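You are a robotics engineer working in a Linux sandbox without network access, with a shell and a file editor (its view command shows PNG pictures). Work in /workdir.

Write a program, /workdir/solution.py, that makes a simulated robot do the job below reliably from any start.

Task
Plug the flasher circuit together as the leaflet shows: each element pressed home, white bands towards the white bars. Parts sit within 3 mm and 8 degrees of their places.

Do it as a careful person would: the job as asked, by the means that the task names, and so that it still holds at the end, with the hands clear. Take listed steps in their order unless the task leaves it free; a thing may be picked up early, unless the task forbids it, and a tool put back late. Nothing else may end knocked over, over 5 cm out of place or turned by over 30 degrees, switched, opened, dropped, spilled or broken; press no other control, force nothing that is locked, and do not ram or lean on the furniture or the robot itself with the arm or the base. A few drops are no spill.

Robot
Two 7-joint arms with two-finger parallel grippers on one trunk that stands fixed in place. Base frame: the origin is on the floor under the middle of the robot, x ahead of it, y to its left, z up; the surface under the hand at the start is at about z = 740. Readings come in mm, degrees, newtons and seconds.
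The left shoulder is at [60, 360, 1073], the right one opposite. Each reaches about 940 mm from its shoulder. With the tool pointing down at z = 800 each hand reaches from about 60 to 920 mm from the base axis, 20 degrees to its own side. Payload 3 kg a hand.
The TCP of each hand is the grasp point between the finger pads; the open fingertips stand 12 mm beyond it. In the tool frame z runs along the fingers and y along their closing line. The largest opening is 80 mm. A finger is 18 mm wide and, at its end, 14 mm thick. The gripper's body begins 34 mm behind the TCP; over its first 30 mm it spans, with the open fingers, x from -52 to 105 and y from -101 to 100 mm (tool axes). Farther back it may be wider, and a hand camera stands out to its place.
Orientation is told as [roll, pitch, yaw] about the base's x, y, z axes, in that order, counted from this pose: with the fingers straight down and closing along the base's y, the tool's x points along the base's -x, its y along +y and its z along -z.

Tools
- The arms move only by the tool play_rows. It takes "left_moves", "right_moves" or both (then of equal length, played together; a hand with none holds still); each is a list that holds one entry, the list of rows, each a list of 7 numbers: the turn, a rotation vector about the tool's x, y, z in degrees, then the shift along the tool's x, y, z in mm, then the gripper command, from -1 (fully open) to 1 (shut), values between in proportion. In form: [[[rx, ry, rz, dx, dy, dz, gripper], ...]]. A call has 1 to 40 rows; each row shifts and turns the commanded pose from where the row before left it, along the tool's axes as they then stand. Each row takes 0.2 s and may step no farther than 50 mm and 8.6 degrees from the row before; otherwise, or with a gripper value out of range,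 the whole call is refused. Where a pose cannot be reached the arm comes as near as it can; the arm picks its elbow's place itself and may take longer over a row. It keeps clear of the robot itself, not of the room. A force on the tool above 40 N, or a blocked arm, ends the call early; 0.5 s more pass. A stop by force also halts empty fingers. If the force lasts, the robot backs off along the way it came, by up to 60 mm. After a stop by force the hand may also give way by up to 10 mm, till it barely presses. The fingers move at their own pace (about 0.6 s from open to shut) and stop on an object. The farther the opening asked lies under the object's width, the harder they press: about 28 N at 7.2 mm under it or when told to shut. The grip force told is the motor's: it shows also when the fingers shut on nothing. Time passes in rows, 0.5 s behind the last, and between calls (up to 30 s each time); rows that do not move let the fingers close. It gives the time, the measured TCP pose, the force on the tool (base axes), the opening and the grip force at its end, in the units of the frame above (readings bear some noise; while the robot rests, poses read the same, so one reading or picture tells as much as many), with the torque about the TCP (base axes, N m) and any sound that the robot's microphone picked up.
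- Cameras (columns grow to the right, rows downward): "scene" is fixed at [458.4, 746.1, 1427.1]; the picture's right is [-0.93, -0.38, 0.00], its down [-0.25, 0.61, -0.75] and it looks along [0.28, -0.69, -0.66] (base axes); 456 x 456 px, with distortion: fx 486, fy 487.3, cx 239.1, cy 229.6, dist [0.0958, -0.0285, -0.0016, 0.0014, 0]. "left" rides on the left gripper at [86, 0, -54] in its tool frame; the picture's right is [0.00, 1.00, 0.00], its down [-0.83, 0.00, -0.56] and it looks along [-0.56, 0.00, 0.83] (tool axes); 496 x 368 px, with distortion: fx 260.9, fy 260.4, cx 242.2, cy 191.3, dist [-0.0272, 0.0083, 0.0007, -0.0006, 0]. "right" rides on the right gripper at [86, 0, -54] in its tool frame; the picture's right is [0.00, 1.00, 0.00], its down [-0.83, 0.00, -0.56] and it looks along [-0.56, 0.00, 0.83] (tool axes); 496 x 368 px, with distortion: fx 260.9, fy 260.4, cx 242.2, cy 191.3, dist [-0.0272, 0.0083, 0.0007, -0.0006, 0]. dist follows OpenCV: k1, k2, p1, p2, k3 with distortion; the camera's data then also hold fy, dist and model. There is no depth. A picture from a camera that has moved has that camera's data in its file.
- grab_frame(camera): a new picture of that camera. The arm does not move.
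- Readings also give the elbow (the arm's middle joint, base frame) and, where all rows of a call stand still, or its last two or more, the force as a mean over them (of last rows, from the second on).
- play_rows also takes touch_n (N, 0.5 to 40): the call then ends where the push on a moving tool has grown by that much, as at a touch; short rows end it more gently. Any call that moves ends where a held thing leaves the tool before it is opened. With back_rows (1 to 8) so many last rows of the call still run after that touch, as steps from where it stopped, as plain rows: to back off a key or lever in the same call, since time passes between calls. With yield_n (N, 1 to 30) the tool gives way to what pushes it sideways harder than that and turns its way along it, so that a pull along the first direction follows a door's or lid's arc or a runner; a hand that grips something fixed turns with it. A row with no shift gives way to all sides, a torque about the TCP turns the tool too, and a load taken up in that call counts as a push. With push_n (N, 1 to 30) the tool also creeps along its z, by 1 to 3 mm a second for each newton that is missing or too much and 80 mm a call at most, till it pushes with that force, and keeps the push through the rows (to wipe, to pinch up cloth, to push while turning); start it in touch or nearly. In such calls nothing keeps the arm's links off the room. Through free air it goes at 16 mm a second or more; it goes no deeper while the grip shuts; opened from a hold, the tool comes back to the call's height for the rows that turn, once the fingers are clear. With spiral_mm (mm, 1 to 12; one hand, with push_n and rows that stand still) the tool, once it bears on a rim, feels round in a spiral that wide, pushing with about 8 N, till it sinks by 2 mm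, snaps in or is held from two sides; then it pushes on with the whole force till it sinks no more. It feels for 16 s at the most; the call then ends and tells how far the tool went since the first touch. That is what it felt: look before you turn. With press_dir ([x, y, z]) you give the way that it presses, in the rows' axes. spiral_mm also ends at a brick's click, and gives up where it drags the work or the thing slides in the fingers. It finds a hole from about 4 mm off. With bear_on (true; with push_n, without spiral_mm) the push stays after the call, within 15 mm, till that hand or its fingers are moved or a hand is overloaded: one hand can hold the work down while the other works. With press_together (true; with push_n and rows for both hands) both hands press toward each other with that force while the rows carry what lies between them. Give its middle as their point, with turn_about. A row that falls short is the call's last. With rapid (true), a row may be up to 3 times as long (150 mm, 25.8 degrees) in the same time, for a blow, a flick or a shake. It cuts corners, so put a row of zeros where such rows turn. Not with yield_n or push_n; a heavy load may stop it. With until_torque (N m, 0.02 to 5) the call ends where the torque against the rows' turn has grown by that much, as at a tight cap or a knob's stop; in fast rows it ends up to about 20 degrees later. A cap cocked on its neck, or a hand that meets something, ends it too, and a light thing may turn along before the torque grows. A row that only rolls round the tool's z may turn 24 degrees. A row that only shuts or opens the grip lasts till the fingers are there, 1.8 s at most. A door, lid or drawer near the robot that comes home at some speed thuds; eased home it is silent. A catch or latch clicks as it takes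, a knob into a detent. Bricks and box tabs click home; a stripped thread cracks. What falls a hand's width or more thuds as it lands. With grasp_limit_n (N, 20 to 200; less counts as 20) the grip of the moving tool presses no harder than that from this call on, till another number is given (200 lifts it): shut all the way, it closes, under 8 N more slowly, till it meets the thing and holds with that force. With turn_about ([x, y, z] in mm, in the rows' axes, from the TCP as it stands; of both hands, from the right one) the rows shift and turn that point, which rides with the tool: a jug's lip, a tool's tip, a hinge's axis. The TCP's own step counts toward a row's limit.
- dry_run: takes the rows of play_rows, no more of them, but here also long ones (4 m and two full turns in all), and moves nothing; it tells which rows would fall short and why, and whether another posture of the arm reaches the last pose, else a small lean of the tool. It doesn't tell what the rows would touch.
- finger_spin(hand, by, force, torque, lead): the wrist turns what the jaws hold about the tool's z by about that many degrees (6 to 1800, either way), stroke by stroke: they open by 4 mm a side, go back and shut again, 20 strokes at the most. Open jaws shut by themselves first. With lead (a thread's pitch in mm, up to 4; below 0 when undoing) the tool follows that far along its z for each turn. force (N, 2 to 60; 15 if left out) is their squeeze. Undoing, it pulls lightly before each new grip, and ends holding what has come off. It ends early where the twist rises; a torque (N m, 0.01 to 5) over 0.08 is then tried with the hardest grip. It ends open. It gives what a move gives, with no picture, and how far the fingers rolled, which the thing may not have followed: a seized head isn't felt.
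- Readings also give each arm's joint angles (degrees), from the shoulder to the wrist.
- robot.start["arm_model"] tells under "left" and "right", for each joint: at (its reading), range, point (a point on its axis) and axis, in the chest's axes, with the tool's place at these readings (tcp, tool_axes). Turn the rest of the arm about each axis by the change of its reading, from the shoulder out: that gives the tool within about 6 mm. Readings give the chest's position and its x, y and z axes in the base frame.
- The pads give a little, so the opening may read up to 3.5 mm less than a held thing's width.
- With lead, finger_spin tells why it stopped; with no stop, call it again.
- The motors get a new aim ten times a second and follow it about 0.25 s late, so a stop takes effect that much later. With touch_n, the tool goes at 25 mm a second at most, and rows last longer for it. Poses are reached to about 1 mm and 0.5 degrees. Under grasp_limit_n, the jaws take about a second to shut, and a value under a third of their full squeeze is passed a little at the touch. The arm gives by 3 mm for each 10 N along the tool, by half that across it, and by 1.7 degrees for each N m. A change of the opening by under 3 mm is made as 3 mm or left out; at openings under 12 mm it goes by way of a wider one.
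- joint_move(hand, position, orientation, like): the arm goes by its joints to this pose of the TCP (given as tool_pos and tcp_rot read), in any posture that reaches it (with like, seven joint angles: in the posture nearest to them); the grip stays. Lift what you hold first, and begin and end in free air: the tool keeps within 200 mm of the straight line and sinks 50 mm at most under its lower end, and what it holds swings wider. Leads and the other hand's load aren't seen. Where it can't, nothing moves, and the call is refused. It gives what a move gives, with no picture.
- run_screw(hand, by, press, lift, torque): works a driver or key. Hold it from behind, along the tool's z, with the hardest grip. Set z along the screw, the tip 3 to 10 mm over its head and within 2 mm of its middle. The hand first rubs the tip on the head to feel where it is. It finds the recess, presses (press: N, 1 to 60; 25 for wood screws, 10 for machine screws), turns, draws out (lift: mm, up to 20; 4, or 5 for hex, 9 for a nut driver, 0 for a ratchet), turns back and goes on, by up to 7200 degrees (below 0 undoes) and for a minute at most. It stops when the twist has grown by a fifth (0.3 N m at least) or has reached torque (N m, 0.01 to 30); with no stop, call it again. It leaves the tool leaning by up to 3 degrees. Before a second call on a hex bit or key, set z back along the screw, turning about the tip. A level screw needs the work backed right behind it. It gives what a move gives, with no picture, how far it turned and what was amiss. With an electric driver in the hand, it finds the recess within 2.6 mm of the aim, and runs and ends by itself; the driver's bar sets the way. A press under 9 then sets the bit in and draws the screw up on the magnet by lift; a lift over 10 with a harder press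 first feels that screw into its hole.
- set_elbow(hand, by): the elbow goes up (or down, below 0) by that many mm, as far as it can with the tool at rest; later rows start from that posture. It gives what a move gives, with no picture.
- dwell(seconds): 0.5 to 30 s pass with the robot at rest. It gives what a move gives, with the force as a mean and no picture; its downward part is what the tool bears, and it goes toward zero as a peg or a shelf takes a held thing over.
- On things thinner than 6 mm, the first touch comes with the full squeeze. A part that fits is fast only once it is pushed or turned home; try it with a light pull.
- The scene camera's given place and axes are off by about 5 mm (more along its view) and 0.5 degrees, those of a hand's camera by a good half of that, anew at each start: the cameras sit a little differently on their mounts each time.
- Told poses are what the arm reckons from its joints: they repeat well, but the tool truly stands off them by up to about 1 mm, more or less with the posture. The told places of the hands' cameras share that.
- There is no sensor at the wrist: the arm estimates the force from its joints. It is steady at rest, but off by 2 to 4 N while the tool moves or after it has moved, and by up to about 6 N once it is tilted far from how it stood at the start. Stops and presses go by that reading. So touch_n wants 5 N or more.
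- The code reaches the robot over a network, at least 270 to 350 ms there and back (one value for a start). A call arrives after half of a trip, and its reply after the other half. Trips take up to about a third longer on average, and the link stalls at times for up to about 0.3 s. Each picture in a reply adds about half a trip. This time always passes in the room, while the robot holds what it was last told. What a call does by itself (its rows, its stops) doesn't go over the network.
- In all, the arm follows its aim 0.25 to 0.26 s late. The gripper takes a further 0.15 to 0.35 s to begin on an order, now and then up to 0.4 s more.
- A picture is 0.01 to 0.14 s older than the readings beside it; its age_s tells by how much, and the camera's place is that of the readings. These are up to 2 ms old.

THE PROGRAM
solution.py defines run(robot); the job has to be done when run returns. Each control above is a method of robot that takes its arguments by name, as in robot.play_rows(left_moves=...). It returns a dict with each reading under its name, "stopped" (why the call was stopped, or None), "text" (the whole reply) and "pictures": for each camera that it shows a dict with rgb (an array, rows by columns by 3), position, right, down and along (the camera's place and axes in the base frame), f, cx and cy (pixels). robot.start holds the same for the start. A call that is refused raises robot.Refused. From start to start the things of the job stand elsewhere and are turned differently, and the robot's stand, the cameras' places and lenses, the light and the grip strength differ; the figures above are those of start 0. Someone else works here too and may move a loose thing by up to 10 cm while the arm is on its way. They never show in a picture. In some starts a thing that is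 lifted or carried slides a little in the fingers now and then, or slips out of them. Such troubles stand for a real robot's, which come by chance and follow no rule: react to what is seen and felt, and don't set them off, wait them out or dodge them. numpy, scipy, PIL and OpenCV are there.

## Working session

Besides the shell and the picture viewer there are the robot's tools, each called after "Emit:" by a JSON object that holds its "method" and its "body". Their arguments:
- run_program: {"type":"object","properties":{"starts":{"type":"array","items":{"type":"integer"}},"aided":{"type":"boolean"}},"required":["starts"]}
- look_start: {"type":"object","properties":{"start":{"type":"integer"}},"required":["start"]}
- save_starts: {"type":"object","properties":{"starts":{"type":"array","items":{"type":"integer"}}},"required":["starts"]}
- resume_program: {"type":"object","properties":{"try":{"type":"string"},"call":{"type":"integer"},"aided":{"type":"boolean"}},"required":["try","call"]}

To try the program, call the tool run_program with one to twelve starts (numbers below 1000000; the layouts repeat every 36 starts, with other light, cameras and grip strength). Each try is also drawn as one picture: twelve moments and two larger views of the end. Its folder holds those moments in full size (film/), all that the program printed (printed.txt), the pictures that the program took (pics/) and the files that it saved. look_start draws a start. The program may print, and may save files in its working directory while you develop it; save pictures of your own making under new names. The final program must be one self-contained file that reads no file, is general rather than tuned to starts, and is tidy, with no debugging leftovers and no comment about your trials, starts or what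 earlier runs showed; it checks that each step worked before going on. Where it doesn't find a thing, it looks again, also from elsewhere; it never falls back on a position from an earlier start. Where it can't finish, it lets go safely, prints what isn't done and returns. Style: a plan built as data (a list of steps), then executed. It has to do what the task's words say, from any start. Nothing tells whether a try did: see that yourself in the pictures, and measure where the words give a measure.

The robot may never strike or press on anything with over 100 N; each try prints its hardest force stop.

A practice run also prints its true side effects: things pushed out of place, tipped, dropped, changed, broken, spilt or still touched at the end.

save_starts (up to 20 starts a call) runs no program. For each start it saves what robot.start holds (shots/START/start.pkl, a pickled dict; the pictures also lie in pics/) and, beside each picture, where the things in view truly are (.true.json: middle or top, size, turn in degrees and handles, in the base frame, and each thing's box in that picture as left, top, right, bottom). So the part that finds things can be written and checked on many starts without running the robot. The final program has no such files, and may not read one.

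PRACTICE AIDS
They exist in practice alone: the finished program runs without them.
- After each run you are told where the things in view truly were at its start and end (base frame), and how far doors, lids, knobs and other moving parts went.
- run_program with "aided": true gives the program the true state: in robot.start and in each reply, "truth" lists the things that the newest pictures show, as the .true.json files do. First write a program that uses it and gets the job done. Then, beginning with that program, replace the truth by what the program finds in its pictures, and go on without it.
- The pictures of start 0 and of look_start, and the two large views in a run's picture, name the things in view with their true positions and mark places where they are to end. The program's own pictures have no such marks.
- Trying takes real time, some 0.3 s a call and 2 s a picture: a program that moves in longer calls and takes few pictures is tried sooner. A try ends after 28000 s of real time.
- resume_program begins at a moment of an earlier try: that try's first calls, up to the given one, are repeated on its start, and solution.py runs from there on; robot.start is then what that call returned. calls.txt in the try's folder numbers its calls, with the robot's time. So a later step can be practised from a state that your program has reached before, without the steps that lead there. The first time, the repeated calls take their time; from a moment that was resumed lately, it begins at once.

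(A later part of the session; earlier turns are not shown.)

```bash
cd /workdir; cat src/50_arms.py src/60_job.py
```

```text
# ---------------------------------------------------------------- moving the arms

class Arms:
    """The robot's controls, in calibrated poses."""

    def __init__(self, robot):
        self.robot, self.state = robot, robot.start
        self.chains = {side: Chain(robot.start, side) for side in SIDES}
        self.aims = {side: self.told(side) for side in SIDES}
        self.openings = dict.fromkeys(SIDES, 80.0)
        self.mounts, self.offsets = dict.fromkeys(SIDES, MOUNT), dict.fromkeys(SIDES, np.zeros(3))
        self.lens_shifts = {side: robot.start["pictures"][side]["position"] - (self.told(side) @ MOUNT)[:3, 3] for side in SIDES}

    def told(self, side):
        return tool_pose(self.state[side + "_tool_pos"], self.state[side + "_tcp_rot"])

    def tool(self, side):
        return shift(self.offsets[side]) @ self.told(side)

    def joints(self, side):
        return np.radians(self.state[side + "_joint angles"])

    def gap(self, side):
        return self.state[side + "_finger_gap"]

    def hand(self, side):
        return self.tool(side) @ gripper(self.gap(side))

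    def look(self, side):
        view = View(self.robot.grab_frame(camera=side)["pictures"][side])
        view.tool = shift(self.offsets[side] - self.lens_shifts[side]) @ view.camera @ inv(MOUNT)
        view.camera = view.tool @ self.mounts[side]
        view.hands = np.r_[view.tool @ fingers(self.gap(side)), self.hand(OTHER[side])]
        return view

    def play(self, side, steps, **options):
        """Plays rows (shift, then turn); tells why they were stopped, if they were."""
        rows = [[*map(float, step[3:]), *map(float, step[:3]), 1 - self.openings[side] / 40] for step in steps]
        self.state = self.robot.play_rows(**{side + "_moves": [rows]}, **options)
        for step in steps:
            self.aims[side] = self.aims[side] @ nudge(step)
        if self.state["stopped"] or "push_n" in options or "out of reach" in self.state["text"]:
            self.aims[side] = self.told(side)
        return self.state["stopped"]

    def glide(self, side, *goals, pace=25.0, **options):
        """Goes straight from goal to goal, at so many mm a row; tells why it was stopped, if it was."""
        steps, at = [], self.aims[side]
        for goal in goals:
            whole = difference(at, shift(-self.offsets[side]) @ goal)
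            count = int(max(norm(whole[:3]) / pace, norm(whole[3:]) / 6)) + 1
            poses = [at @ nudge(whole * k / count) for k in range(count + 1)]
            steps += [difference(a, b) for a, b in zip(poses, poses[1:])]
            at = poses[-1]
        for first in range(0, len(steps), 40):
            if self.play(side, steps[first:first + 40], **options):
                break
        return self.state["stopped"]

    def grip(self, side, opening):
        """Brings the fingers to this opening, or shuts them; gives the gap then read."""
        if opening and 1 < abs(opening - self.gap(side)) < 3.5:
            self.grip(side, opening + (8 if opening < 72 else -8))
        if not opening or abs(opening - self.gap(side)) > 1:
            self.openings[side] = float(opening)
            self.play(side, [np.zeros(6)])
        return self.gap(side)

    def swing(self, side, goal, q):
        """Goes by the joints; tells whether the robot took the order."""
        goal = shift(-self.offsets[side]) @ goal
        rpy = Rotation.from_matrix(goal[:3, :3] @ DOWN).as_euler("xyz", degrees=True)
        try:
            self.state = self.robot.joint_move(hand=side, position=goal[:3, 3].tolist(), orientation=rpy.tolist(),
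                                               like=np.degrees(q).tolist())
        except self.robot.Refused as refusal:
            print(f"  the {side} arm refused a move: {refusal}")
            return False
        self.aims[side] = self.told(side) if self.state["stopped"] else goal
        if self.state["stopped"]:
            raise Trouble(f"the {side} arm was stopped on its way: {self.state['stopped']}")
        return True

    def passable(self, side, start, end, shape, solids):
        """Do the hand's shape and the arm stay clear between these postures, without swinging wide?"""
        chain, q = self.chains[side], np.linspace(start, end, 30)
        tools = chain.forward(q)[0]
        at = tools[:, :3, 3]
        way = np.cumsum(np.r_[0, norm(np.diff(apply(tools, 60 * np.eye(3)), axis=0)).max(1)])
        along = unit(at[-1] - at[0])
        if norm(np.cross(at - at[0], along)).max() > 170 or at[:, 2].min() < at[[0, -1], 2].min() - 35:
            return False
        return all((room >= np.minimum(25, np.minimum(room[0] + 0.1 * way, room[-1] + 0.1 * (way[-1] - way))) - 2).all()
                   for room in (clearance(tools, shape, solids, 25.0), chain.room(q, solids)))

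    def raised(self, side, tool, q, height):
        """A pose and posture above these, and nearer to the shoulder if the arm is stretched; none if out of reach."""
        chain = self.chains[side]
        inward = chain.points[0] - tool[:3, 3]
        tool = shift(height * (Z + 0.5 * unit(inward * [1, 1, 0]) * (norm(inward) > 650))) @ tool
        q, reached = chain.follow(q[None], tool[None])
        return [(tool, q[0])] if height and reached[0] else []

    def travel(self, side, goal, q, solids, load=()):
        """Goes to this pose and posture through free air, by way of higher poses where need be."""
        if norm(difference(self.tool(side), goal)) < 1.5:
            return
        shape = np.r_[gripper(self.gap(side)), np.reshape(load, (-1, 4, 4))]
        hub = tool_pose((500, 200 * OUTWARD[side], 940), (0, 0, 0))
        for middle in ([], [(hub, self.chains[side].solve(hub)[0][0])]):
            for up, down in ((0, 0), (60, 0), (0, 60), (60, 60), (130, 0), (0, 130), (130, 130)):
                route = self.raised(side, self.tool(side), self.joints(side), up) + middle + self.raised(side, goal, q, down) + [(goal, q)]
                postures = [self.joints(side)] + [posture for _, posture in route]
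                if all(self.passable(side, a, b, shape, solids) for a, b in zip(postures, postures[1:])):
                    if all(self.swing(side, *leg) for leg in route):
                        return
                    break
        raise Trouble(f"no clear way for the {side} arm")


# ---------------------------------------------------------------- the job

# Looks for the left hand (mirrored for the right): a point in the board's frame, the distance, the tool's orientation.
BOARD_LOOKS = [((-20, 20, 0), 210, (-30, 5, 0)), ((-30, 40, 0), 210, (0, 5, 45)), ((-30, 20, 0), 200, (0, -20, 0)),
               ((-10, 20, 0), 230, (0, 10, -10)), ((-30, 30, 0), 170, (0, 8, -80))]
TABLE_LOOKS = [((110, 80, MAT), 270, (0, 0, -15)), ((100, 270, MAT), 270, (0, 5, 0)), ((50, 270, MAT), 260, (0, 5, -70)),
               ((-50, 280, MAT), 260, (0, 22, 0)), ((-120, 270, MAT), 260, (0, 10, 60)), ((-200, 260, MAT), 260, (0, 25, 0)),
               ((-200, 70, MAT), 260, (0, 25, 0)), ((-180, 90, MAT), 260, (0, 10, -80))]
CORNER_SPOTS = [(170, 230), (170, -230), (140, 0), (60, 330), (60, -330), (-90, 330), (-90, -330), (0, 170), (0, -170),
                (0, 0), (-230, 0), (-250, 250), (-250, -250)]

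# How far an element may have strayed (mm and degrees): as it lies, as it is held (tool axes), as it is seated.
LYING, HELD, SEATED = np.array([[4, 4, 0.4, 0.7, 0.7, 6], [4, 0.4, 4, 0.6, 8, 0.6], [1.5, 1.5, 2.5, 3, 3, 3]])


class Job:
    """What is known of the elements, and the steps that change it."""

    def __init__(self, robot):
        self.arms, self.board, self.planner = Arms(robot), None, None
        self.loose, self.seated, self.views = [], {}, []
        self.holder, self.held, self.grasp = None, None, None

    # ------------------------------------------------------------ moving

    def parts(self, *but):
        return [part for part in self.loose + list(self.seated.values()) if part not in but]

    def solids(self):
        if self.planner is None:
            return np.array([box(1500, 1500, (0, 850))])
        return np.r_[self.planner.fixed, boxes_of(self.parts())]

    def load(self, side):
        return inv(self.grasp.pose) @ self.held.kind.boxes if side == self.holder else np.zeros((0, 4, 4))

    def go(self, side, tool, q=None, alone=True):
        if alone:
            self.park(OTHER[side])
        if q is None:
            (q,), (strain,) = self.arms.chains[side].solve(tool)
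            if not np.isfinite(strain):
                raise Trouble(f"out of the {side} arm's reach")
        self.arms.travel(side, tool, q, self.solids(), self.load(side))

    def park(self, side):
        self.go(side, tool_pose((420, 440 * OUTWARD[side], 980), (0, 0, 0)), alone=False)

    def hover(self, side, tool, q):
        """Goes to this pose, or as near above it as leaves room for a swing."""
        shape = np.r_[gripper(self.arms.gap(side)), self.load(side)]
        tools = np.array([shift(0, 0, up) @ tool for up in (0, 15, 30, 45, 60)])
        postures, reached = self.arms.chains[side].follow(np.tile(q, (len(tools), 1)), tools)
        best = (clearance(tools, shape, self.solids(), 10.0) - 100 * ~reached).argmax()
        self.go(side, tools[best], postures[best])

    def release(self, side, opening):
        """Opens the fingers and draws them back."""
        self.arms.grip(side, min(80.0, opening))
        if self.holder == side:
            self.holder = self.held = self.grasp = None
        self.arms.glide(side, self.arms.tool(side) @ shift(0, 0, -STROKE))

    # ------------------------------------------------------------ seeing

    def look(self, side):
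        view = self.arms.look(side)
        even_out(view, self.board)
        return view

    def tour(self, side, looks):
        """The views from those of these looks that can be reached."""
        mirror, views = np.array([1, OUTWARD[side], 1]), []
        self.arms.grip(side, 80)
        for point, distance, rpy in looks:
            try:
                self.go(side, aimed(apply(self.board, point * mirror), distance, rpy * mirror * OUTWARD[side]))
                views.append(self.look(side))
            except Trouble as trouble:
                print(f"  a look is left out: {trouble}")
        return views

    def close_ups(self, point, distance, count):
        """Views of a point from several directions."""
        ways = {side: self.planner.lookouts(side, point, distance, boxes_of(p for p in self.parts() if norm(p.at - point) > 15), count)
                for side in SIDES}
        side, views = min(SIDES, key=lambda side: ways[side][0] + abs(self.arms.tool(side)[1, 3]) / 300), []
        for tool, q in ways[side][1]:
            try:
                self.go(side, tool, q)
                views.append(self.look(side))
            except Trouble as trouble:
                print(f"  a look is left out: {trouble}")
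        return views

    def nearby(self, part):
        return boxes_of(other for other in self.parts(part) if norm(other.at - part.at) < 200)

    def missing(self):
        kinds = [kind for kind, *_ in LEAFLET]
        for part in self.parts() + [self.held] * (self.held is not None):
            kinds.remove(part.kind)
        return kinds

    def take_stock(self, views):
        """Forgets the elements that these views do not show where they were, and looks for all that are missing."""
        for part in list(self.loose):
            chosen = clear_views(views, part.at, np.r_[self.planner.fixed, self.nearby(part)])
            if len(chosen) >= 2:
                seen = refit(chosen, part, np.eye(3), LYING, self.board, self.nearby(part))
                if seen.score < 0.35 or norm(difference(part.pose, seen.pose) / [4, 4, 4, 9, 9, 9]) > 1:
                    self.loose.remove(part)
        if views and self.missing():
            found = search(views, self.board, self.missing(), self.parts())
            self.loose += found
            for part in found:
                if part.score < CERTAIN or part.margin < 0.12:
                    self.examine(part)

    def examine(self, part):
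        """Fits a lying element afresh to close views, or forgets it if they do not show it. Gives the views."""
        views = self.close_ups(part.at, 165, 3)
        if len(views) >= 2:
            seen = fit(views, part.kind, part.at, self.board, self.nearby(part), part.pose)
            print(f"  examined the {part.kind.name}: {seen.score:.2f} {seen.margin:.2f} {difference(part.pose, seen.pose).round()}")
            part.pose, part.score, part.margin = seen.pose, seen.score, seen.margin
            if part.score < 0.42 or any(norm(other.at - part.at) < 12 for other in self.parts(part)):
                self.loose.remove(part)
        return views

    def find(self, near=None, thorough=True):
        """Looks for the missing elements: round a place, then all over the table, then into every corner."""
        if self.missing() and near is not None:
            self.take_stock(self.close_ups(np.r_[near[:2], self.board[2, 3] + MAT], 250, 3))
        if self.missing():
            self.take_stock([view for side in SIDES for view in self.tour(side, TABLE_LOOKS + BOARD_LOOKS[2:4])])
        for x, y in CORNER_SPOTS * thorough:
            if self.missing():
                self.take_stock(self.close_ups(apply(self.board, np.array([x, y, MAT])), 190, 3))

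    def check_hold(self, views):
        """Learns from these views how the element sits in the fingers; tells whether it sits as a firm grasp should."""
        tool = views[0].tool
        expected = replace(self.held, pose=tool @ inv(self.grasp.pose))
        seen = refit(views, expected, tool[:3, :3], HELD, self.board, boxes_of(self.parts()))
        print(f"  in hand: {seen.score:.2f} {seen.margin:.2f} {difference(self.grasp.pose, inv(seen.pose) @ tool).round(1)}")
        self.grasp = replace(self.grasp, pose=inv(seen.pose) @ tool, rough=seen.score < 0.15 or seen.margin < -0.35)
        return not self.grasp.rough

    # ------------------------------------------------------------ handling one element

    def still_held(self):
        if self.arms.gap(self.holder) < 4:
            raise Trouble(f"the {self.held.kind.name} is not in the fingers")

    def pick(self, part, option):
        side, grasp, arms = option.side, option.grasp, self.arms
        arms.grip(side, option.opening)
        part.tried += (grasp.pose,)
        self.hover(side, part.pose @ grasp.pose @ shift(0, 0, -STROKE), option.q)
        seen = refit([self.look(side)], part, np.eye(3), LYING, self.board, self.nearby(part))
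        print(f"  before the pick: {seen.score:.2f} {seen.margin:.2f} {difference(part.pose, seen.pose).round(1)}")
        if seen.score > 0.3 and seen.margin > -0.15 and norm(difference(part.pose, seen.pose) / [7, 7, 7, 12, 12, 12]) < 1:
            part.pose = seen.pose
        elif len(part.tried) % 2:
            raise Trouble(f"the {part.kind.name} does not lie as expected")
        tool = part.pose @ grasp.pose
        if clearance(tool[None], gripper(option.opening, STROKE), np.r_[self.planner.fixed, self.nearby(part)])[0] < -0.7:
            raise Trouble(f"no room to grasp the {part.kind.name} so")
        arms.glide(side, tool @ shift(0, 0, -STROKE), tool, touch_n=8)
        if norm(difference(arms.tool(side), tool)[:3]) > 3.5:
            raise Trouble(f"the fingers did not get round the {part.kind.name}")
        gap = arms.grip(side, 0)
        self.loose.remove(part)
        self.holder, self.held = side, part
        self.grasp = replace(grasp, rough=grasp.rough or abs(gap + 0.6 - grasp.width) > 1.5)
        self.still_held()
        arms.glide(side, shift(0, 0, STROKE) @ tool, pace=15)
        self.still_held()

    def hand_over(self, grasp):
        giver, taker, arms = self.holder, OTHER[self.holder], self.arms
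        meeting = self.planner.meeting(giver, self.grasp, grasp, boxes_of(self.parts()))
        if meeting is None:
            raise Trouble("the hands find no way to meet")
        at, giver_q, taker_q = meeting
        self.go(giver, at @ self.grasp.pose, giver_q)
        self.still_held()
        arms.grip(taker, grasp.width + 10)
        ready = at @ grasp.pose @ shift(0, 0, -STROKE - 20)
        arms.travel(taker, ready, arms.chains[taker].follow(taker_q[None], ready[None])[0][0],
                    np.r_[self.solids(), arms.hand(giver), at @ self.held.kind.boxes])
        views = [self.look(giver), self.look(taker)]
        self.still_held()
        if not self.check_hold(views) or self.planner.takers(self.grasp, [grasp])[0] < 0.5:
            return
        tool = views[0].tool @ inv(self.grasp.pose) @ grasp.pose
        arms.glide(taker, tool @ shift(0, 0, -45))
        arms.glide(taker, tool, touch_n=8)
        if norm(difference(arms.tool(taker), tool)[:3]) > 3 or abs(arms.grip(taker, 0) + 0.6 - grasp.width) > 2:
            self.release(taker, grasp.width + 10)
            raise Trouble(f"the {taker} hand did not get hold of the {self.held.kind.name}")
        opening, self.holder, self.grasp = self.grasp.width + 9, taker, grasp
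        self.release(giver, opening)
        arms.travel(giver, *self.parking(giver), np.r_[self.solids(), arms.hand(taker), tool @ self.load(taker)])
        self.still_held()

    def lay(self, option):
        side, part, arms = self.holder, self.held, self.arms
        tool = option.pose @ self.grasp.pose
        self.hover(side, shift(0, 0, 45) @ tool, option.q)
        self.still_held()
        arms.glide(side, shift(0, 0, 45) @ tool, tool, touch_n=7)
        self.still_held()
        part.pose = shift(0, 0, -0.8) @ option.pose
        self.release(side, max(option.opening, arms.gap(side) + 8))
        self.loose.append(part)
        seen = refit([self.look(side)], part, np.eye(3), LYING, self.board, self.nearby(part))
        print(f"  laid: {seen.score:.2f} {seen.margin:.2f} {difference(part.pose, seen.pose).round(1)}")
        if seen.score > CERTAIN and seen.margin > 0.1 and abs(part.pose[2, 1]) > 0.99:
            part.pose = seen.pose
        else:
            self.examine(part)

    def plug(self, option, step):
        side, arms, seat = self.holder, self.arms, option.pose
        self.hover(side, shift(0, 0, 45) @ seat @ self.grasp.pose, option.q)
        for force, spiral in ((22, 3), (26, 4), (30, 5)):
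            self.still_held()
            view = self.look(side)
            if not self.check_hold([view]) or not self.planner.plugs(side, self.held.kind, place_of(step), [self.grasp], boxes_of(self.parts()), 0.0):
                return
            rings = find_rings(view, self.board, 3.0)
            error = register(view, self.board, *rings) @ inv(view.camera)
            tool = inv(error) @ seat @ self.grasp.pose
            arms.glide(side, shift(0, 0, 45) @ tool, shift(0, 0, PIN + 9) @ tool)
            self.still_held()
            arms.glide(side, shift(0, 0, PIN + 2.5) @ tool, touch_n=8)
            before = (arms.tool(side) - tool)[:3, 3]
            arms.play(side, np.zeros((3, 6)), push_n=force, spiral_mm=spiral, press_dir=(-tool[2, :3]).tolist())
            off = (arms.tool(side) @ inv(self.grasp.pose) - inv(error) @ seat)[:3, 3]
            print(f"  plug: rings {len(rings[0])} {(apply(error, seat[:3, 3]) - seat[:3, 3]).round(1)} from {before.round(1)} to {off.round(1)} {arms.state.get('heard')} {arms.state['time_s']} {arms.state['stopped']}")
            self.still_held()
            if "snap" in str(arms.state.get("heard")) or (off[2] < 1 and norm(off[:2]) < 3.5):
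                part = replace(self.held, pose=seat)
                self.release(side, option.opening)
                self.seated[step] = part
                return self.check_seat(step, [self.look(side)])
            arms.glide(side, shift(0, 0, 45) @ tool, pace=12)
        raise Trouble(f"the {self.held.kind.name} does not go home")

    def check_seat(self, step, views):
        """Takes an element off the list of seated ones if these views, and then closer ones, show it out of its seat."""
        part = self.seated[step]
        seen = refit(views, part, np.eye(3), SEATED, self.board, self.nearby(part))
        print(f"  seated: {seen.score:.2f} {seen.margin:.2f} {difference(part.pose, seen.pose).round(1)}")

    def parking(self, side):
        tool = tool_pose((420, 440 * OUTWARD[side], 980), (0, 0, 0))
        return tool, self.arms.chains[side].solve(tool)[0][0]

    def carry(self, errand, step=None):
        """Makes the cheapest next move with the held element, till it is out of the hands."""
        for _ in range(5):
            if self.held is None:
                return
            cost, moves = errand.onward(self.holder, self.grasp, self.held.pose)
            if not moves:
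                break
            move, how = moves[0]
            print(f"  {move} {cost:.1f} t={self.arms.state['time_s']}")
            {"pass": self.hand_over, "lay": self.lay, "plug": lambda option: self.plug(option, step)}[move](how)
        if self.held is not None:
            raise Trouble(f"no way on with the {self.held.kind.name}")

    def put_down(self):
        """Lays whatever is held on the free table."""
        for spot in self.planner.free_spots(self.parts())[:40:8]:
            for option in self.planner.lays(self.holder, self.held.kind, replace(self.grasp, rough=True), spot, boxes_of(self.parts()),
                                            self.arms.tool(self.holder) @ inv(self.grasp.pose))[:1]:
                return self.lay(option)
        raise Trouble("no place to lay it down")

    def recover(self, part):
        """After a trouble: frees the hands, and finds out anew how things lie."""
        arms, near = self.arms, part.at
        for side in SIDES:
            if side == self.holder and arms.gap(side) < 4:
                near, self.holder, self.held = arms.tool(side)[:3, 3], None, None
            tool = arms.tool(side)
            if side != self.holder and clearance(tool[None], gripper(arms.gap(side)), np.r_[self.solids(), arms.hand(OTHER[side])], 25.0)[0] < 20:
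                self.release(side, arms.gap(side) + 8 * (arms.openings[side] == 0))
            elif side == self.holder and tool[2, 3] < self.board[2, 3] + 55:
                arms.glide(side, shift(0, 0, 45) @ tool, pace=12)
        if self.held is not None:
            self.put_down()
        elif part in self.loose:
            views = self.examine(part)
            self.take_stock(views)
        self.find(near, thorough=False)

    def attempt(self, part, errand, moves, step=None):
        try:
            option = moves[0][1]
            print(f"{part.kind.name} at {apply(inv(self.board), part.at).round()}: {option.side} {option.grasp.family} {[move for move, _ in moves]} t={self.arms.state['time_s']} w={time.time() - T0:.0f}")
            self.pick(part, option)
            self.carry(errand, step)
        except Trouble as trouble:
            for _ in range(3):
                print(f"  TROUBLE {trouble}")
                try:
                    return self.recover(part)
                except Trouble as another:
                    trouble = another
            raise trouble

    def set_aside(self, part):
        """Moves an element to the free table; tells whether there was a way."""
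        errand = Errand(self.planner, part.kind, None, self.parts(part))
        moves = errand.route(part)[1]
        if moves:
            self.attempt(part, errand, moves)
        return bool(moves)

    # ------------------------------------------------------------ the plan's steps

    def find_the_board(self):
        views = []
        for x, y in ((540, 200), (600, 120), (480, 280)):
            for side in SIDES:
                self.go(side, tool_pose((x, y * OUTWARD[side], 1000), (0, 0, -25 * OUTWARD[side])), alone=False)
                views.append((side, self.arms.look(side)))
            self.board = find_board([view for _, view in views[-2:]])
            if self.board is not None:
                self.planner, self.views = Planner(self.arms.chains, self.board), views
                return
        raise Trouble("the board is not to be seen")

    def calibrate_cameras(self):
        arms, shots, others = self.arms, self.views, []
        for side in SIDES:
            shots += [(side, view) for view in self.tour(side, BOARD_LOOKS)]
            others += [(side, view) for view in self.tour(side, TABLE_LOOKS)]
        self.board, arms.mounts, arms.offsets = calibrate(shots, self.board)
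        self.planner, self.views = Planner(arms.chains, self.board), [view for _, view in shots + others]
        for side, view in shots + others:
            view.tool = shift(arms.offsets[side]) @ view.tool
            view.camera = view.tool @ arms.mounts[side]
            even_out(view, self.board)

    def find_the_elements(self):
        self.take_stock(self.views)
        self.views = []
        for x, y in CORNER_SPOTS:
            if self.missing():
                self.take_stock(self.close_ups(apply(self.board, np.array([x, y, MAT])), 190, 3))

    def make_room(self):
        """Sets aside the elements that the growing circuit would shut in."""
        for part in list(self.loose):
            if part in self.loose and (abs(apply(inv(self.board), part.at)[:2]) < (210, 260)).all():
                last = max(k for k, (kind, *_) in enumerate(LEAFLET) if kind is part.kind)
                built = [Part(LEAFLET[k][0], self.planner.seats(LEAFLET[k][0], place_of(k))[0]) for k in range(last)]
                later = Errand(self.planner, part.kind, None, built).route(part)[0]
                if later > 10.5 and Errand(self.planner, part.kind, None, self.parts(part)).route(part)[0] < later - 1:
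                    self.set_aside(part)

    def in_the_way(self, part, cost, step):
        """Another loose element that should be moved before this one goes to its place."""
        place = self.board @ place_of(step)
        for other in sorted(self.loose, key=lambda other: min(norm(other.at - part.at), norm(other.at - place[:3, 3])))[:5]:
            if other is not part:
                if norm(other.at - place[:3, 3]) < 55 and (abs(apply(inv(self.board), other.at)[:2]) < (105, 147)).all():
                    yield other
                elif cost > 12 and Errand(self.planner, part.kind, place_of(step), self.parts(part, other)).route(part)[0] < cost - 2:
                    yield other

    def place(self, step):
        kind = LEAFLET[step][0]
        for _ in range(9):
            if step in self.seated:
                return
            if all(part.kind is not kind for part in self.loose):
                self.find()
            routes = []
            for part in self.loose:
                if part.kind is kind:
                    errand = Errand(self.planner, kind, place_of(step), self.parts(part))
                    routes.append((*errand.route(part), part, errand))
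            if not routes:
                raise Trouble(f"no {kind.name} is to be seen")
            cost, moves, part, errand = min(routes, key=lambda route: route[0])
            if not any(self.set_aside(other) for other in self.in_the_way(part, cost, step)):
                if moves:
                    self.attempt(part, errand, moves, step)
                else:
                    part.tried += (np.zeros((4, 4)),)
                    self.take_stock(self.examine(part))
        if step not in self.seated:
            raise Trouble(f"the {kind.name} could not be plugged in")

    def withdraw(self):
        for side in SIDES:
            self.park(side)


def place_of(step):
    _, x, y, yaw = LEAFLET[step]
    return shift(x, y, 0) @ turn(Z, yaw)


PLAN = [
    (Job.find_the_board,),
    (Job.calibrate_cameras,),
    (Job.find_the_elements,),
    (Job.make_room,),
    *[(Job.place, step) for step in range(len(LEAFLET))],
    (Job.withdraw,),
]
import time
T0 = time.time()


def run(robot):
    job = Job(robot)
    for action, *arguments in PLAN:
        try:
            action(job, *arguments)
        except Trouble as trouble:
            print(f"Not done: {trouble}")
            if job.planner is None or job.held is not None:
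                break
    print(len(job.seated), "seated", time.time() - T0)
```

```bash
cd /workdir; cat src/40_plan.py
```

```text
# ---------------------------------------------------------------- grasps

STROKE = 60.0


@dataclass(eq=False)
class Grasp:
    """The tool's pose in an element's frame. A rough grasp serves only to carry it to the free table."""
    pose: np.ndarray
    width: float
    flaw: float = 0.0
    rough: bool = False
    family: tuple = ()


def tool_axes(closing, approach):
    return np.array([np.cross(closing, approach), closing, approach]).T


@cache
def grasps_for(kind):
    """The firm ways to hold this kind: by its ends or by its sides."""
    half, out = kind.half, []
    pad = np.stack(np.meshgrid(np.arange(-8.5, 9), [0.0], np.arange(-9.5, 12)), -1).reshape(-1, 3)
    for axis, angle, sign in product((0, 1), range(0, 360, 15), (1, -1)):
        closing = np.eye(3)[axis]
        approach = turn(closing, angle)[:3, :3] @ -Z
        for back in np.arange(0, abs(approach) @ half + 7, 1.5):
            G = pose(tool_axes(sign * closing, approach), -back * approach)
            area = (abs(apply(G, pad)) <= half).all(1).sum()
            if area >= 80 and clearance(G[None], PALM, kind.boxes)[0] > 2:
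                out.append(Grasp(G, 2 * half[axis], 4 * max(0, 1 - area / 230) ** 2 + 0.01 * back, family=(axis, angle, sign)))
    return out


@cache
def skin(kind):
    """Points all over an element, and the area that each stands for."""
    pins = [box((x - 1.8, x + 1.8), 1.8, (-kind.half[2] - PIN, -kind.half[2])) for x in kind.pins]
    points, areas = [], []
    for shape in [kind.body, *pins, *kind.boxes[2:]]:
        size = 2 * np.diag(shape)[:3]
        grid = np.array(list(product(*[np.linspace(-1, 1, 2 + int(s / 3)) for s in size])))
        grid = grid[abs(grid).max(1) == 1]
        points.append(apply(shape, grid))
        areas.append(np.full(len(grid), 2 * size @ np.roll(size, 1) / len(grid)))
    return np.float32(np.vstack(points)), np.float32(np.concatenate(areas))


def pinches(kind, poses):
    """For any tool poses in an element's frame: how wide it is between the fingers, and how poorly they would hold it."""
    points, areas = skin(kind)
    x, y, z = np.moveaxis(apply(np.float32(inv(poses)), points), -1, 0)
    swept, padded = (abs(x) < 10.3) & (z < 13.3), (abs(x) < 8) & (z < 10.5) & (z > -10)
    reaches, touches, flaws = [], [], 0
    for out in (y, -y):
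        reaches.append(np.where(swept, out, -20).max(1))
        weight = padded * areas * np.exp(np.minimum(out - reaches[-1][:, None], 0) / 1.5)
        area = weight.sum(1) + 1
        touches.append(np.c_[(weight * x).sum(1), (weight * z).sum(1)] / area[:, None])
        flaws = flaws + 60 / area + np.clip(touches[-1][:, 1] - 5, 0, None) / 4
    slant = norm(touches[0] - touches[1]) / np.maximum(reaches[0] + reaches[1], 5)
    flaws = flaws + (slant / 0.25) ** 2 + ((reaches[0] - reaches[1]) / 8) ** 2 + np.clip(-26 - z.min(1), 0, None)
    return 2 * np.clip(np.maximum(*reaches), 3, 36), flaws


def repetition(poses, tried):
    """How much these grasps resemble the ones that have failed."""
    return sum(2.5 * np.exp(((poses[..., :3, :3] * failed[:3, :3]).sum((-1, -2)) - 3) / 0.15) for failed in tried)


def best_of_families(grasps, costs):
    """The indices of each family's cheapest grasp, cheapest first."""
    order = [k for k in np.argsort(costs) if np.isfinite(costs[k])]
    return sorted({grasps[k].family: k for k in order[::-1]}.values(), key=lambda k: costs[k])


def stacked(grasps):
    return np.array([g.pose for g in grasps]).reshape(-1, 4, 4), np.array([g.width for g in grasps]), np.array([g.flaw for g in grasps])


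def tilt(poses):
    return np.degrees(np.arccos(np.clip(-poses[..., 2, 2], -1, 1)))


# ---------------------------------------------------------------- planning

def aimed(target, distance, rpy):
    """The tool pose, so oriented, whose camera looks at the target from this distance."""
    camera = tool_pose((0, 0, 0), rpy) @ MOUNT
    return tool_pose(target - distance * camera[:3, 2] - camera[:3, 3], rpy)


@dataclass(eq=False)
class Option:
    """A way to hold an element at one pose: which hand, how, in what posture and opening, at what cost."""
    cost: float
    side: str
    grasp: Grasp
    pose: np.ndarray
    q: np.ndarray
    opening: float


class Planner:
    PASS, LAY = 2.0, 7.0

    def __init__(self, chains, board):
        self.chains, self.board, self.fixed = chains, board, board @ FIXED

    def options(self, side, grasps, poses, obstacles, least=1.5, plays=(10, 5)):
        """Which of these grasps work on an element at these poses (one, or one each), with room to open."""
        G, widths, flaws = stacked(grasps)
        poses = np.broadcast_to(poses, G.shape)
        tools, chain = poses @ G, self.chains[side]
        costs, openings = np.full(len(G), np.inf), widths.copy()
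        floors, walls = self.fixed[:2], np.r_[self.fixed[2:], obstacles]
        live = np.flatnonzero(tilt(tools) < 62)
        live = live[clearance(tools[live], gripper(widths[live] + plays[0]), floors, 3.0) >= least]
        for play in plays:
            room = clearance(tools[live], gripper(widths[live] + play, STROKE), walls, 6.0)
            cost = np.where(room >= least, flaws[live] + (1 - room / 6) ** 2 + 0.1 * (plays[0] - play), np.inf)
            openings[live] = np.where(cost < costs[live], widths[live] + play, openings[live])
            costs[live] = np.minimum(costs[live], cost)
        live = np.array(best_of_families(grasps, costs), int)
        if not len(live):
            return []
        q, strain = chain.solve(tools[live])
        for goal in (tools[live] @ shift(0, 0, -STROKE), shift(0, 0, STROKE) @ tools[live]):
            strain[~chain.follow(q, goal)[1]] = np.inf
        strain[chain.room(q, self.fixed) < 8] = np.inf
        across = np.maximum(-OUTWARD[side] * tools[live, 1, 3] - 100, 0)
        costs = costs[live] + 1.5 * strain + (tilt(tools[live]) / 60) ** 2 + np.where(across > 200, np.inf, (across / 120) ** 2)
        return sorted((Option(c, side, grasps[k], poses[k], posture, openings[k])
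                       for c, k, posture in zip(costs, live, q) if np.isfinite(c)), key=lambda option: option.cost)

    def picks(self, part, obstacles):
        return [option for side in SIDES for option in self.options(side, grasps_for(part.kind), part.pose, obstacles)]

    def makeshifts(self, side, part, obstacles):
        """Rough picks, found by trial, for an element that leaves no room for a firm one."""
        chain, solids, back = self.chains[side], np.r_[self.fixed, obstacles], inv(part.pose)
        if chain.overreach(pose(DOWN, part.at)[None])[0] > 110:
            return []

        def score(tools):
            widths, flaws = pinches(part.kind, back @ tools)
            room = clearance(tools, gripper(widths + 5, STROKE), solids, 5.0)
            return -(flaws + 2 * (1 - room / 5).clip(0, 1) ** 2 + 2 * (2 - room).clip(0) + (tilt(tools) / 50) ** 4
                     + 0.3 * chain.overreach(tools).clip(0) + repetition(back @ tools, part.tried))

        rng, herds, count = np.random.default_rng(len(part.tried)), 8, 1600
        yaws = (np.arange(count) // (count // herds) + rng.random(count)) * 360 / herds
        tools = np.tile(np.eye(4), (count, 1, 1))
        tools[:, :3, :3] = Rotation.from_euler("zxy", np.c_[yaws, rng.normal(0, 18, (count, 2))], degrees=True).as_matrix() @ DOWN
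        tools[:, :3, 3] = part.at + rng.normal(0, 3, (count, 3)) + 6 * Z
        tools, _ = evolve(score, tools.reshape(herds, -1, 4, 4), zip(np.geomspace(4, 0.4, 14), np.geomspace(12, 1.2, 14)), 50, rng)
        grasps = [Grasp(G, width, flaw, True, (k,)) for k, (G, width, flaw) in enumerate(zip(back @ tools, *pinches(part.kind, back @ tools))) if flaw < 12]
        return self.options(side, grasps, part.pose, obstacles, 0.6)

    def seats(self, kind, place):
        """The poses that an element may have in its place."""
        seat = self.board @ place @ shift(0, 0, kind.half[2])
        return [seat] if kind.banded else [seat, seat @ turn(Z, 180)]

    def plugs(self, side, kind, place, grasps, obstacles, least=2.0):
        firm = [g for g in grasps if not g.rough]
        out = [option for seat in self.seats(kind, place) for option in self.options(side, firm, seat, obstacles, least, (9, 6))]
        for option in out:
            option.cost += (tilt(option.pose @ option.grasp.pose) / 45) ** 2 + 1.5 * (abs(option.grasp.pose[0, 1]) > 0.5)
        return sorted(out, key=lambda option: option.cost)

    def free_spots(self, parts):
        """Places on the bare table before the mat that both hands reach, best first."""
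        front = apply(self.board, -150 * X)[0]
        spots = np.array([(x, y, self.board[2, 3] + TABLE) for x in np.arange(400, front - 55, 20) for y in range(-160, 161, 20)])
        room = np.min([norm((spots - part.at)[:, :2]) for part in parts] + [np.full(len(spots), 140)], 0)
        costs = (1 - room / 140) ** 2 * 6 + ((spots[:, 0] - 450) / 100) ** 2 + (spots[:, 1] / 200) ** 2
        return spots[np.argsort(costs)]

    def lays(self, side, kind, grasp, spot, obstacles, found=None):
        """Ways to lay a held element on its side at the spot; a rough hold sets it down as it was found."""
        rests = [turn(X, 90), turn(X, -90)] + ([pose(found[:3, :3])] if found is not None and grasp.rough else [])
        poses = np.array([turn(Z, yaw) @ rest for rest in rests for yaw in range(0, 360, 30)])
        corners = apply(kind.boxes, CORNERS).reshape(-1, 3)
        poses[:, :3, 3] = spot + np.outer(0.8 - apply(poses, corners)[..., 2].min(1), Z)
        copies = [replace(grasp, family=(k,)) for k in range(len(poses))]
        out = self.options(side, copies, poses, obstacles, 0.5, (14, 8))
        for option in out:
            option.grasp = grasp
            option.cost += 3 * abs(option.pose[2, 2]) + 3 * abs(option.pose[2, 0]) + 0.2 * option.pose[0, 0] ** 2
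        return sorted(out, key=lambda option: option.cost)

    def lookouts(self, side, point, distance, obstacles, count):
        """Tool poses and postures that show this point from directions that differ, and their cost."""
        chain, solids = self.chains[side], np.r_[self.fixed, obstacles]
        tools = np.array([aimed(point, distance + more, (0, pitch, yaw))
                          for more in (0, 50) for pitch in (-15, 0, 20) for yaw in range(-135, 136, 27)])
        q, strain = chain.solve(tools)
        eyes, spots = (tools @ MOUNT)[:, :3, 3], point + 7 * CORNERS + 4 * Z
        hidden = np.array([(cast(eye, unit(spots - eye), solids)[0] < norm(point - eye) - 22).mean() for eye in eyes])
        costs = strain + 4 * hidden + norm(eyes - point) / 100 + np.maximum(-OUTWARD[side] * tools[:, 1, 3] - 100, 0) / 60
        costs[(clearance(tools, gripper(80.0), solids, 25.0) < 20) | (chain.room(q, self.fixed) < 25)] = np.inf
        chosen, total = [], 0.0
        for _ in range(count):
            k = costs.argmin()
            total += min(costs[k], 9)
            if np.isfinite(costs[k]):
                chosen.append((tools[k], q[k]))
                costs = costs + 3 * np.exp(-(norm(unit(eyes - point) - unit(eyes[k] - point)) / 0.45) ** 2)
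        return total, sorted(chosen, key=lambda lookout: lookout[1][6])

    @staticmethod
    def takers(giver, grasps):
        """For each of these grasps: how far its hand stays from the giver's while they change over."""
        G, widths, _ = stacked(grasps)
        return clearance(G, gripper(widths + 10, STROKE), giver.pose @ gripper(giver.width + 8, STROKE), 10.0)

    def meeting(self, side, giver, taker, obstacles):
        """Where over the table one hand can give an element to the other: its pose and both postures."""
        a, b = -giver.pose[:3, 2], -taker.pose[:3, 2]
        apart = unit(a - b) * OUTWARD[side]
        up = unit(a + b + 0.01 * giver.pose[:3, 0])
        up = unit(up - apart * (up @ apart))
        level = pose(np.array([np.cross(apart, up), apart, up]))
        x = np.clip(self.board[0, 3] - 190, 450, 500)
        poses = np.array([shift(x, 0, self.board[2, 3] + height) @ turn(Z, yaw) @ turn(X, roll) @ turn(Y, pitch) @ level
                          for height in (90, 140) for yaw in (-30, 0, 30) for roll in (-20, 0, 20) for pitch in (-70, -40, -10, 20)])
        costs, postures, balls = (poses[:, 2, 3] - self.board[2, 3]) / 200, [], []
        solids = np.r_[self.fixed, obstacles]
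        for hand, grasp in ((side, giver), (OTHER[side], taker)):
            chain, tools = self.chains[hand], poses @ grasp.pose
            q, strain = chain.solve(tools)
            strain[~chain.follow(q, tools @ shift(0, 0, -STROKE - 20))[1]] = np.inf
            strain[(clearance(tools, gripper(grasp.width + 10, STROKE), solids, 25.0) < 20) | (chain.room(q, self.fixed) < 30)] = np.inf
            costs += strain
            postures.append(q)
            balls.append(chain.balls(q))
        (one, radii), (two, _) = balls
        apart = (norm(one[:, :, None] - two[:, None]) - radii[:, None] - radii).min((1, 2))
        costs += np.where(apart < 30, np.inf, np.maximum(1 - apart / 80, 0))
        best = costs.argmin()
        return (poses[best], postures[0][best], postures[1][best]) if np.isfinite(costs[best]) else None


class Errand:
    """Works out the cheapest way to bring an element of one kind from a hand into one place."""

    def __init__(self, planner, kind, place, parts):
        self.planner, self.kind, self.place = planner, kind, place
        self.obstacles, self.spot = boxes_of(parts), planner.free_spots(parts)[0]
        firm = [g for g in grasps_for(kind) if not g.rough]
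        self.plugs = {side: [] if place is None else planner.plugs(side, kind, place, firm, self.obstacles) for side in SIDES}
        rest = shift(0, 0, kind.half[1]) @ turn(X, 90), shift(0, 0, kind.half[1]) @ turn(X, -90)
        firm = [g for g in firm if g.family[0] == 0 and any(tilt(r @ g.pose) < 46 and clearance((r @ g.pose)[None], gripper(g.width), [box(500, 500, (-50, 0))])[0] > 2 for r in rest)]
        self.layers = [firm[k] for k in best_of_families(firm, stacked(firm)[2])]

    def direct(self, side, grasp):
        if self.place is None:
            return []
        return [(option.cost, [("plug", option)]) for option in self.planner.plugs(side, self.kind, self.place, [grasp], self.obstacles, 1.0)[:1]]

    def passed(self, side, grasp):
        """By way of the other hand."""
        plugs = self.plugs[OTHER[side]]
        room = self.planner.takers(grasp, [option.grasp for option in plugs])
        return [(Planner.PASS + option.cost + (1 - r / 10) ** 2, [("pass", option.grasp), ("plug", option)])
                for option, r in zip(plugs, room) if r >= 2]

    def laid(self, side, grasp, found):
        return [(Planner.LAY + 0.3 * option.cost, [("lay", option)])
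                for option in self.planner.lays(side, self.kind, grasp, self.spot, self.obstacles, found)[:1]]

    def roundabout(self, side, grasp):
        """By way of the other hand, which gives it back or lays it down."""
        out = []
        room = self.planner.takers(grasp, self.layers)
        for k in np.argsort(-room)[:6]:
            if room[k] >= 2:
                taker = self.layers[k]
                ways = self.passed(OTHER[side], taker) or self.laid(OTHER[side], taker, None)
                out += [(cost + Planner.PASS + taker.flaw + (1 - room[k] / 10) ** 2, [("pass", taker)] + moves) for cost, moves in ways]
        return out

    def onward(self, side, grasp, found=None, limit=np.inf):
        """The cost and the moves from holding the element so; no moves if there is no way under the limit."""
        ways = [(limit, [])]
        if not grasp.rough:
            ways += self.direct(side, grasp) + self.passed(side, grasp)
        if min(cost for cost, _ in ways) > Planner.LAY:
            ways += self.laid(side, grasp, found)
        if min(cost for cost, _ in ways) > Planner.LAY + 2 and not grasp.rough:
            ways += self.roundabout(side, grasp)
        return min(ways, key=lambda way: way[0])

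    def route(self, part):
        """The cost and the moves for a lying element; grasps like the ones tried before cost more."""
        best = np.inf, []
        for rough in (False, True):
            picks = ([pick for side in SIDES for pick in self.planner.makeshifts(side, part, self.obstacles)] if rough
                     else self.planner.picks(part, self.obstacles))
            for pick in picks:
                pick.cost += repetition(pick.grasp.pose, part.tried)
            for pick in sorted(picks, key=lambda option: option.cost)[:40]:
                if pick.cost < best[0]:
                    cost, moves = self.onward(pick.side, pick.grasp, part.pose, best[0] - pick.cost)
                    if moves:
                        best = pick.cost + cost, [("pick", pick)] + moves
            if best[0] < Planner.LAY + 4:
                break
        return best
```

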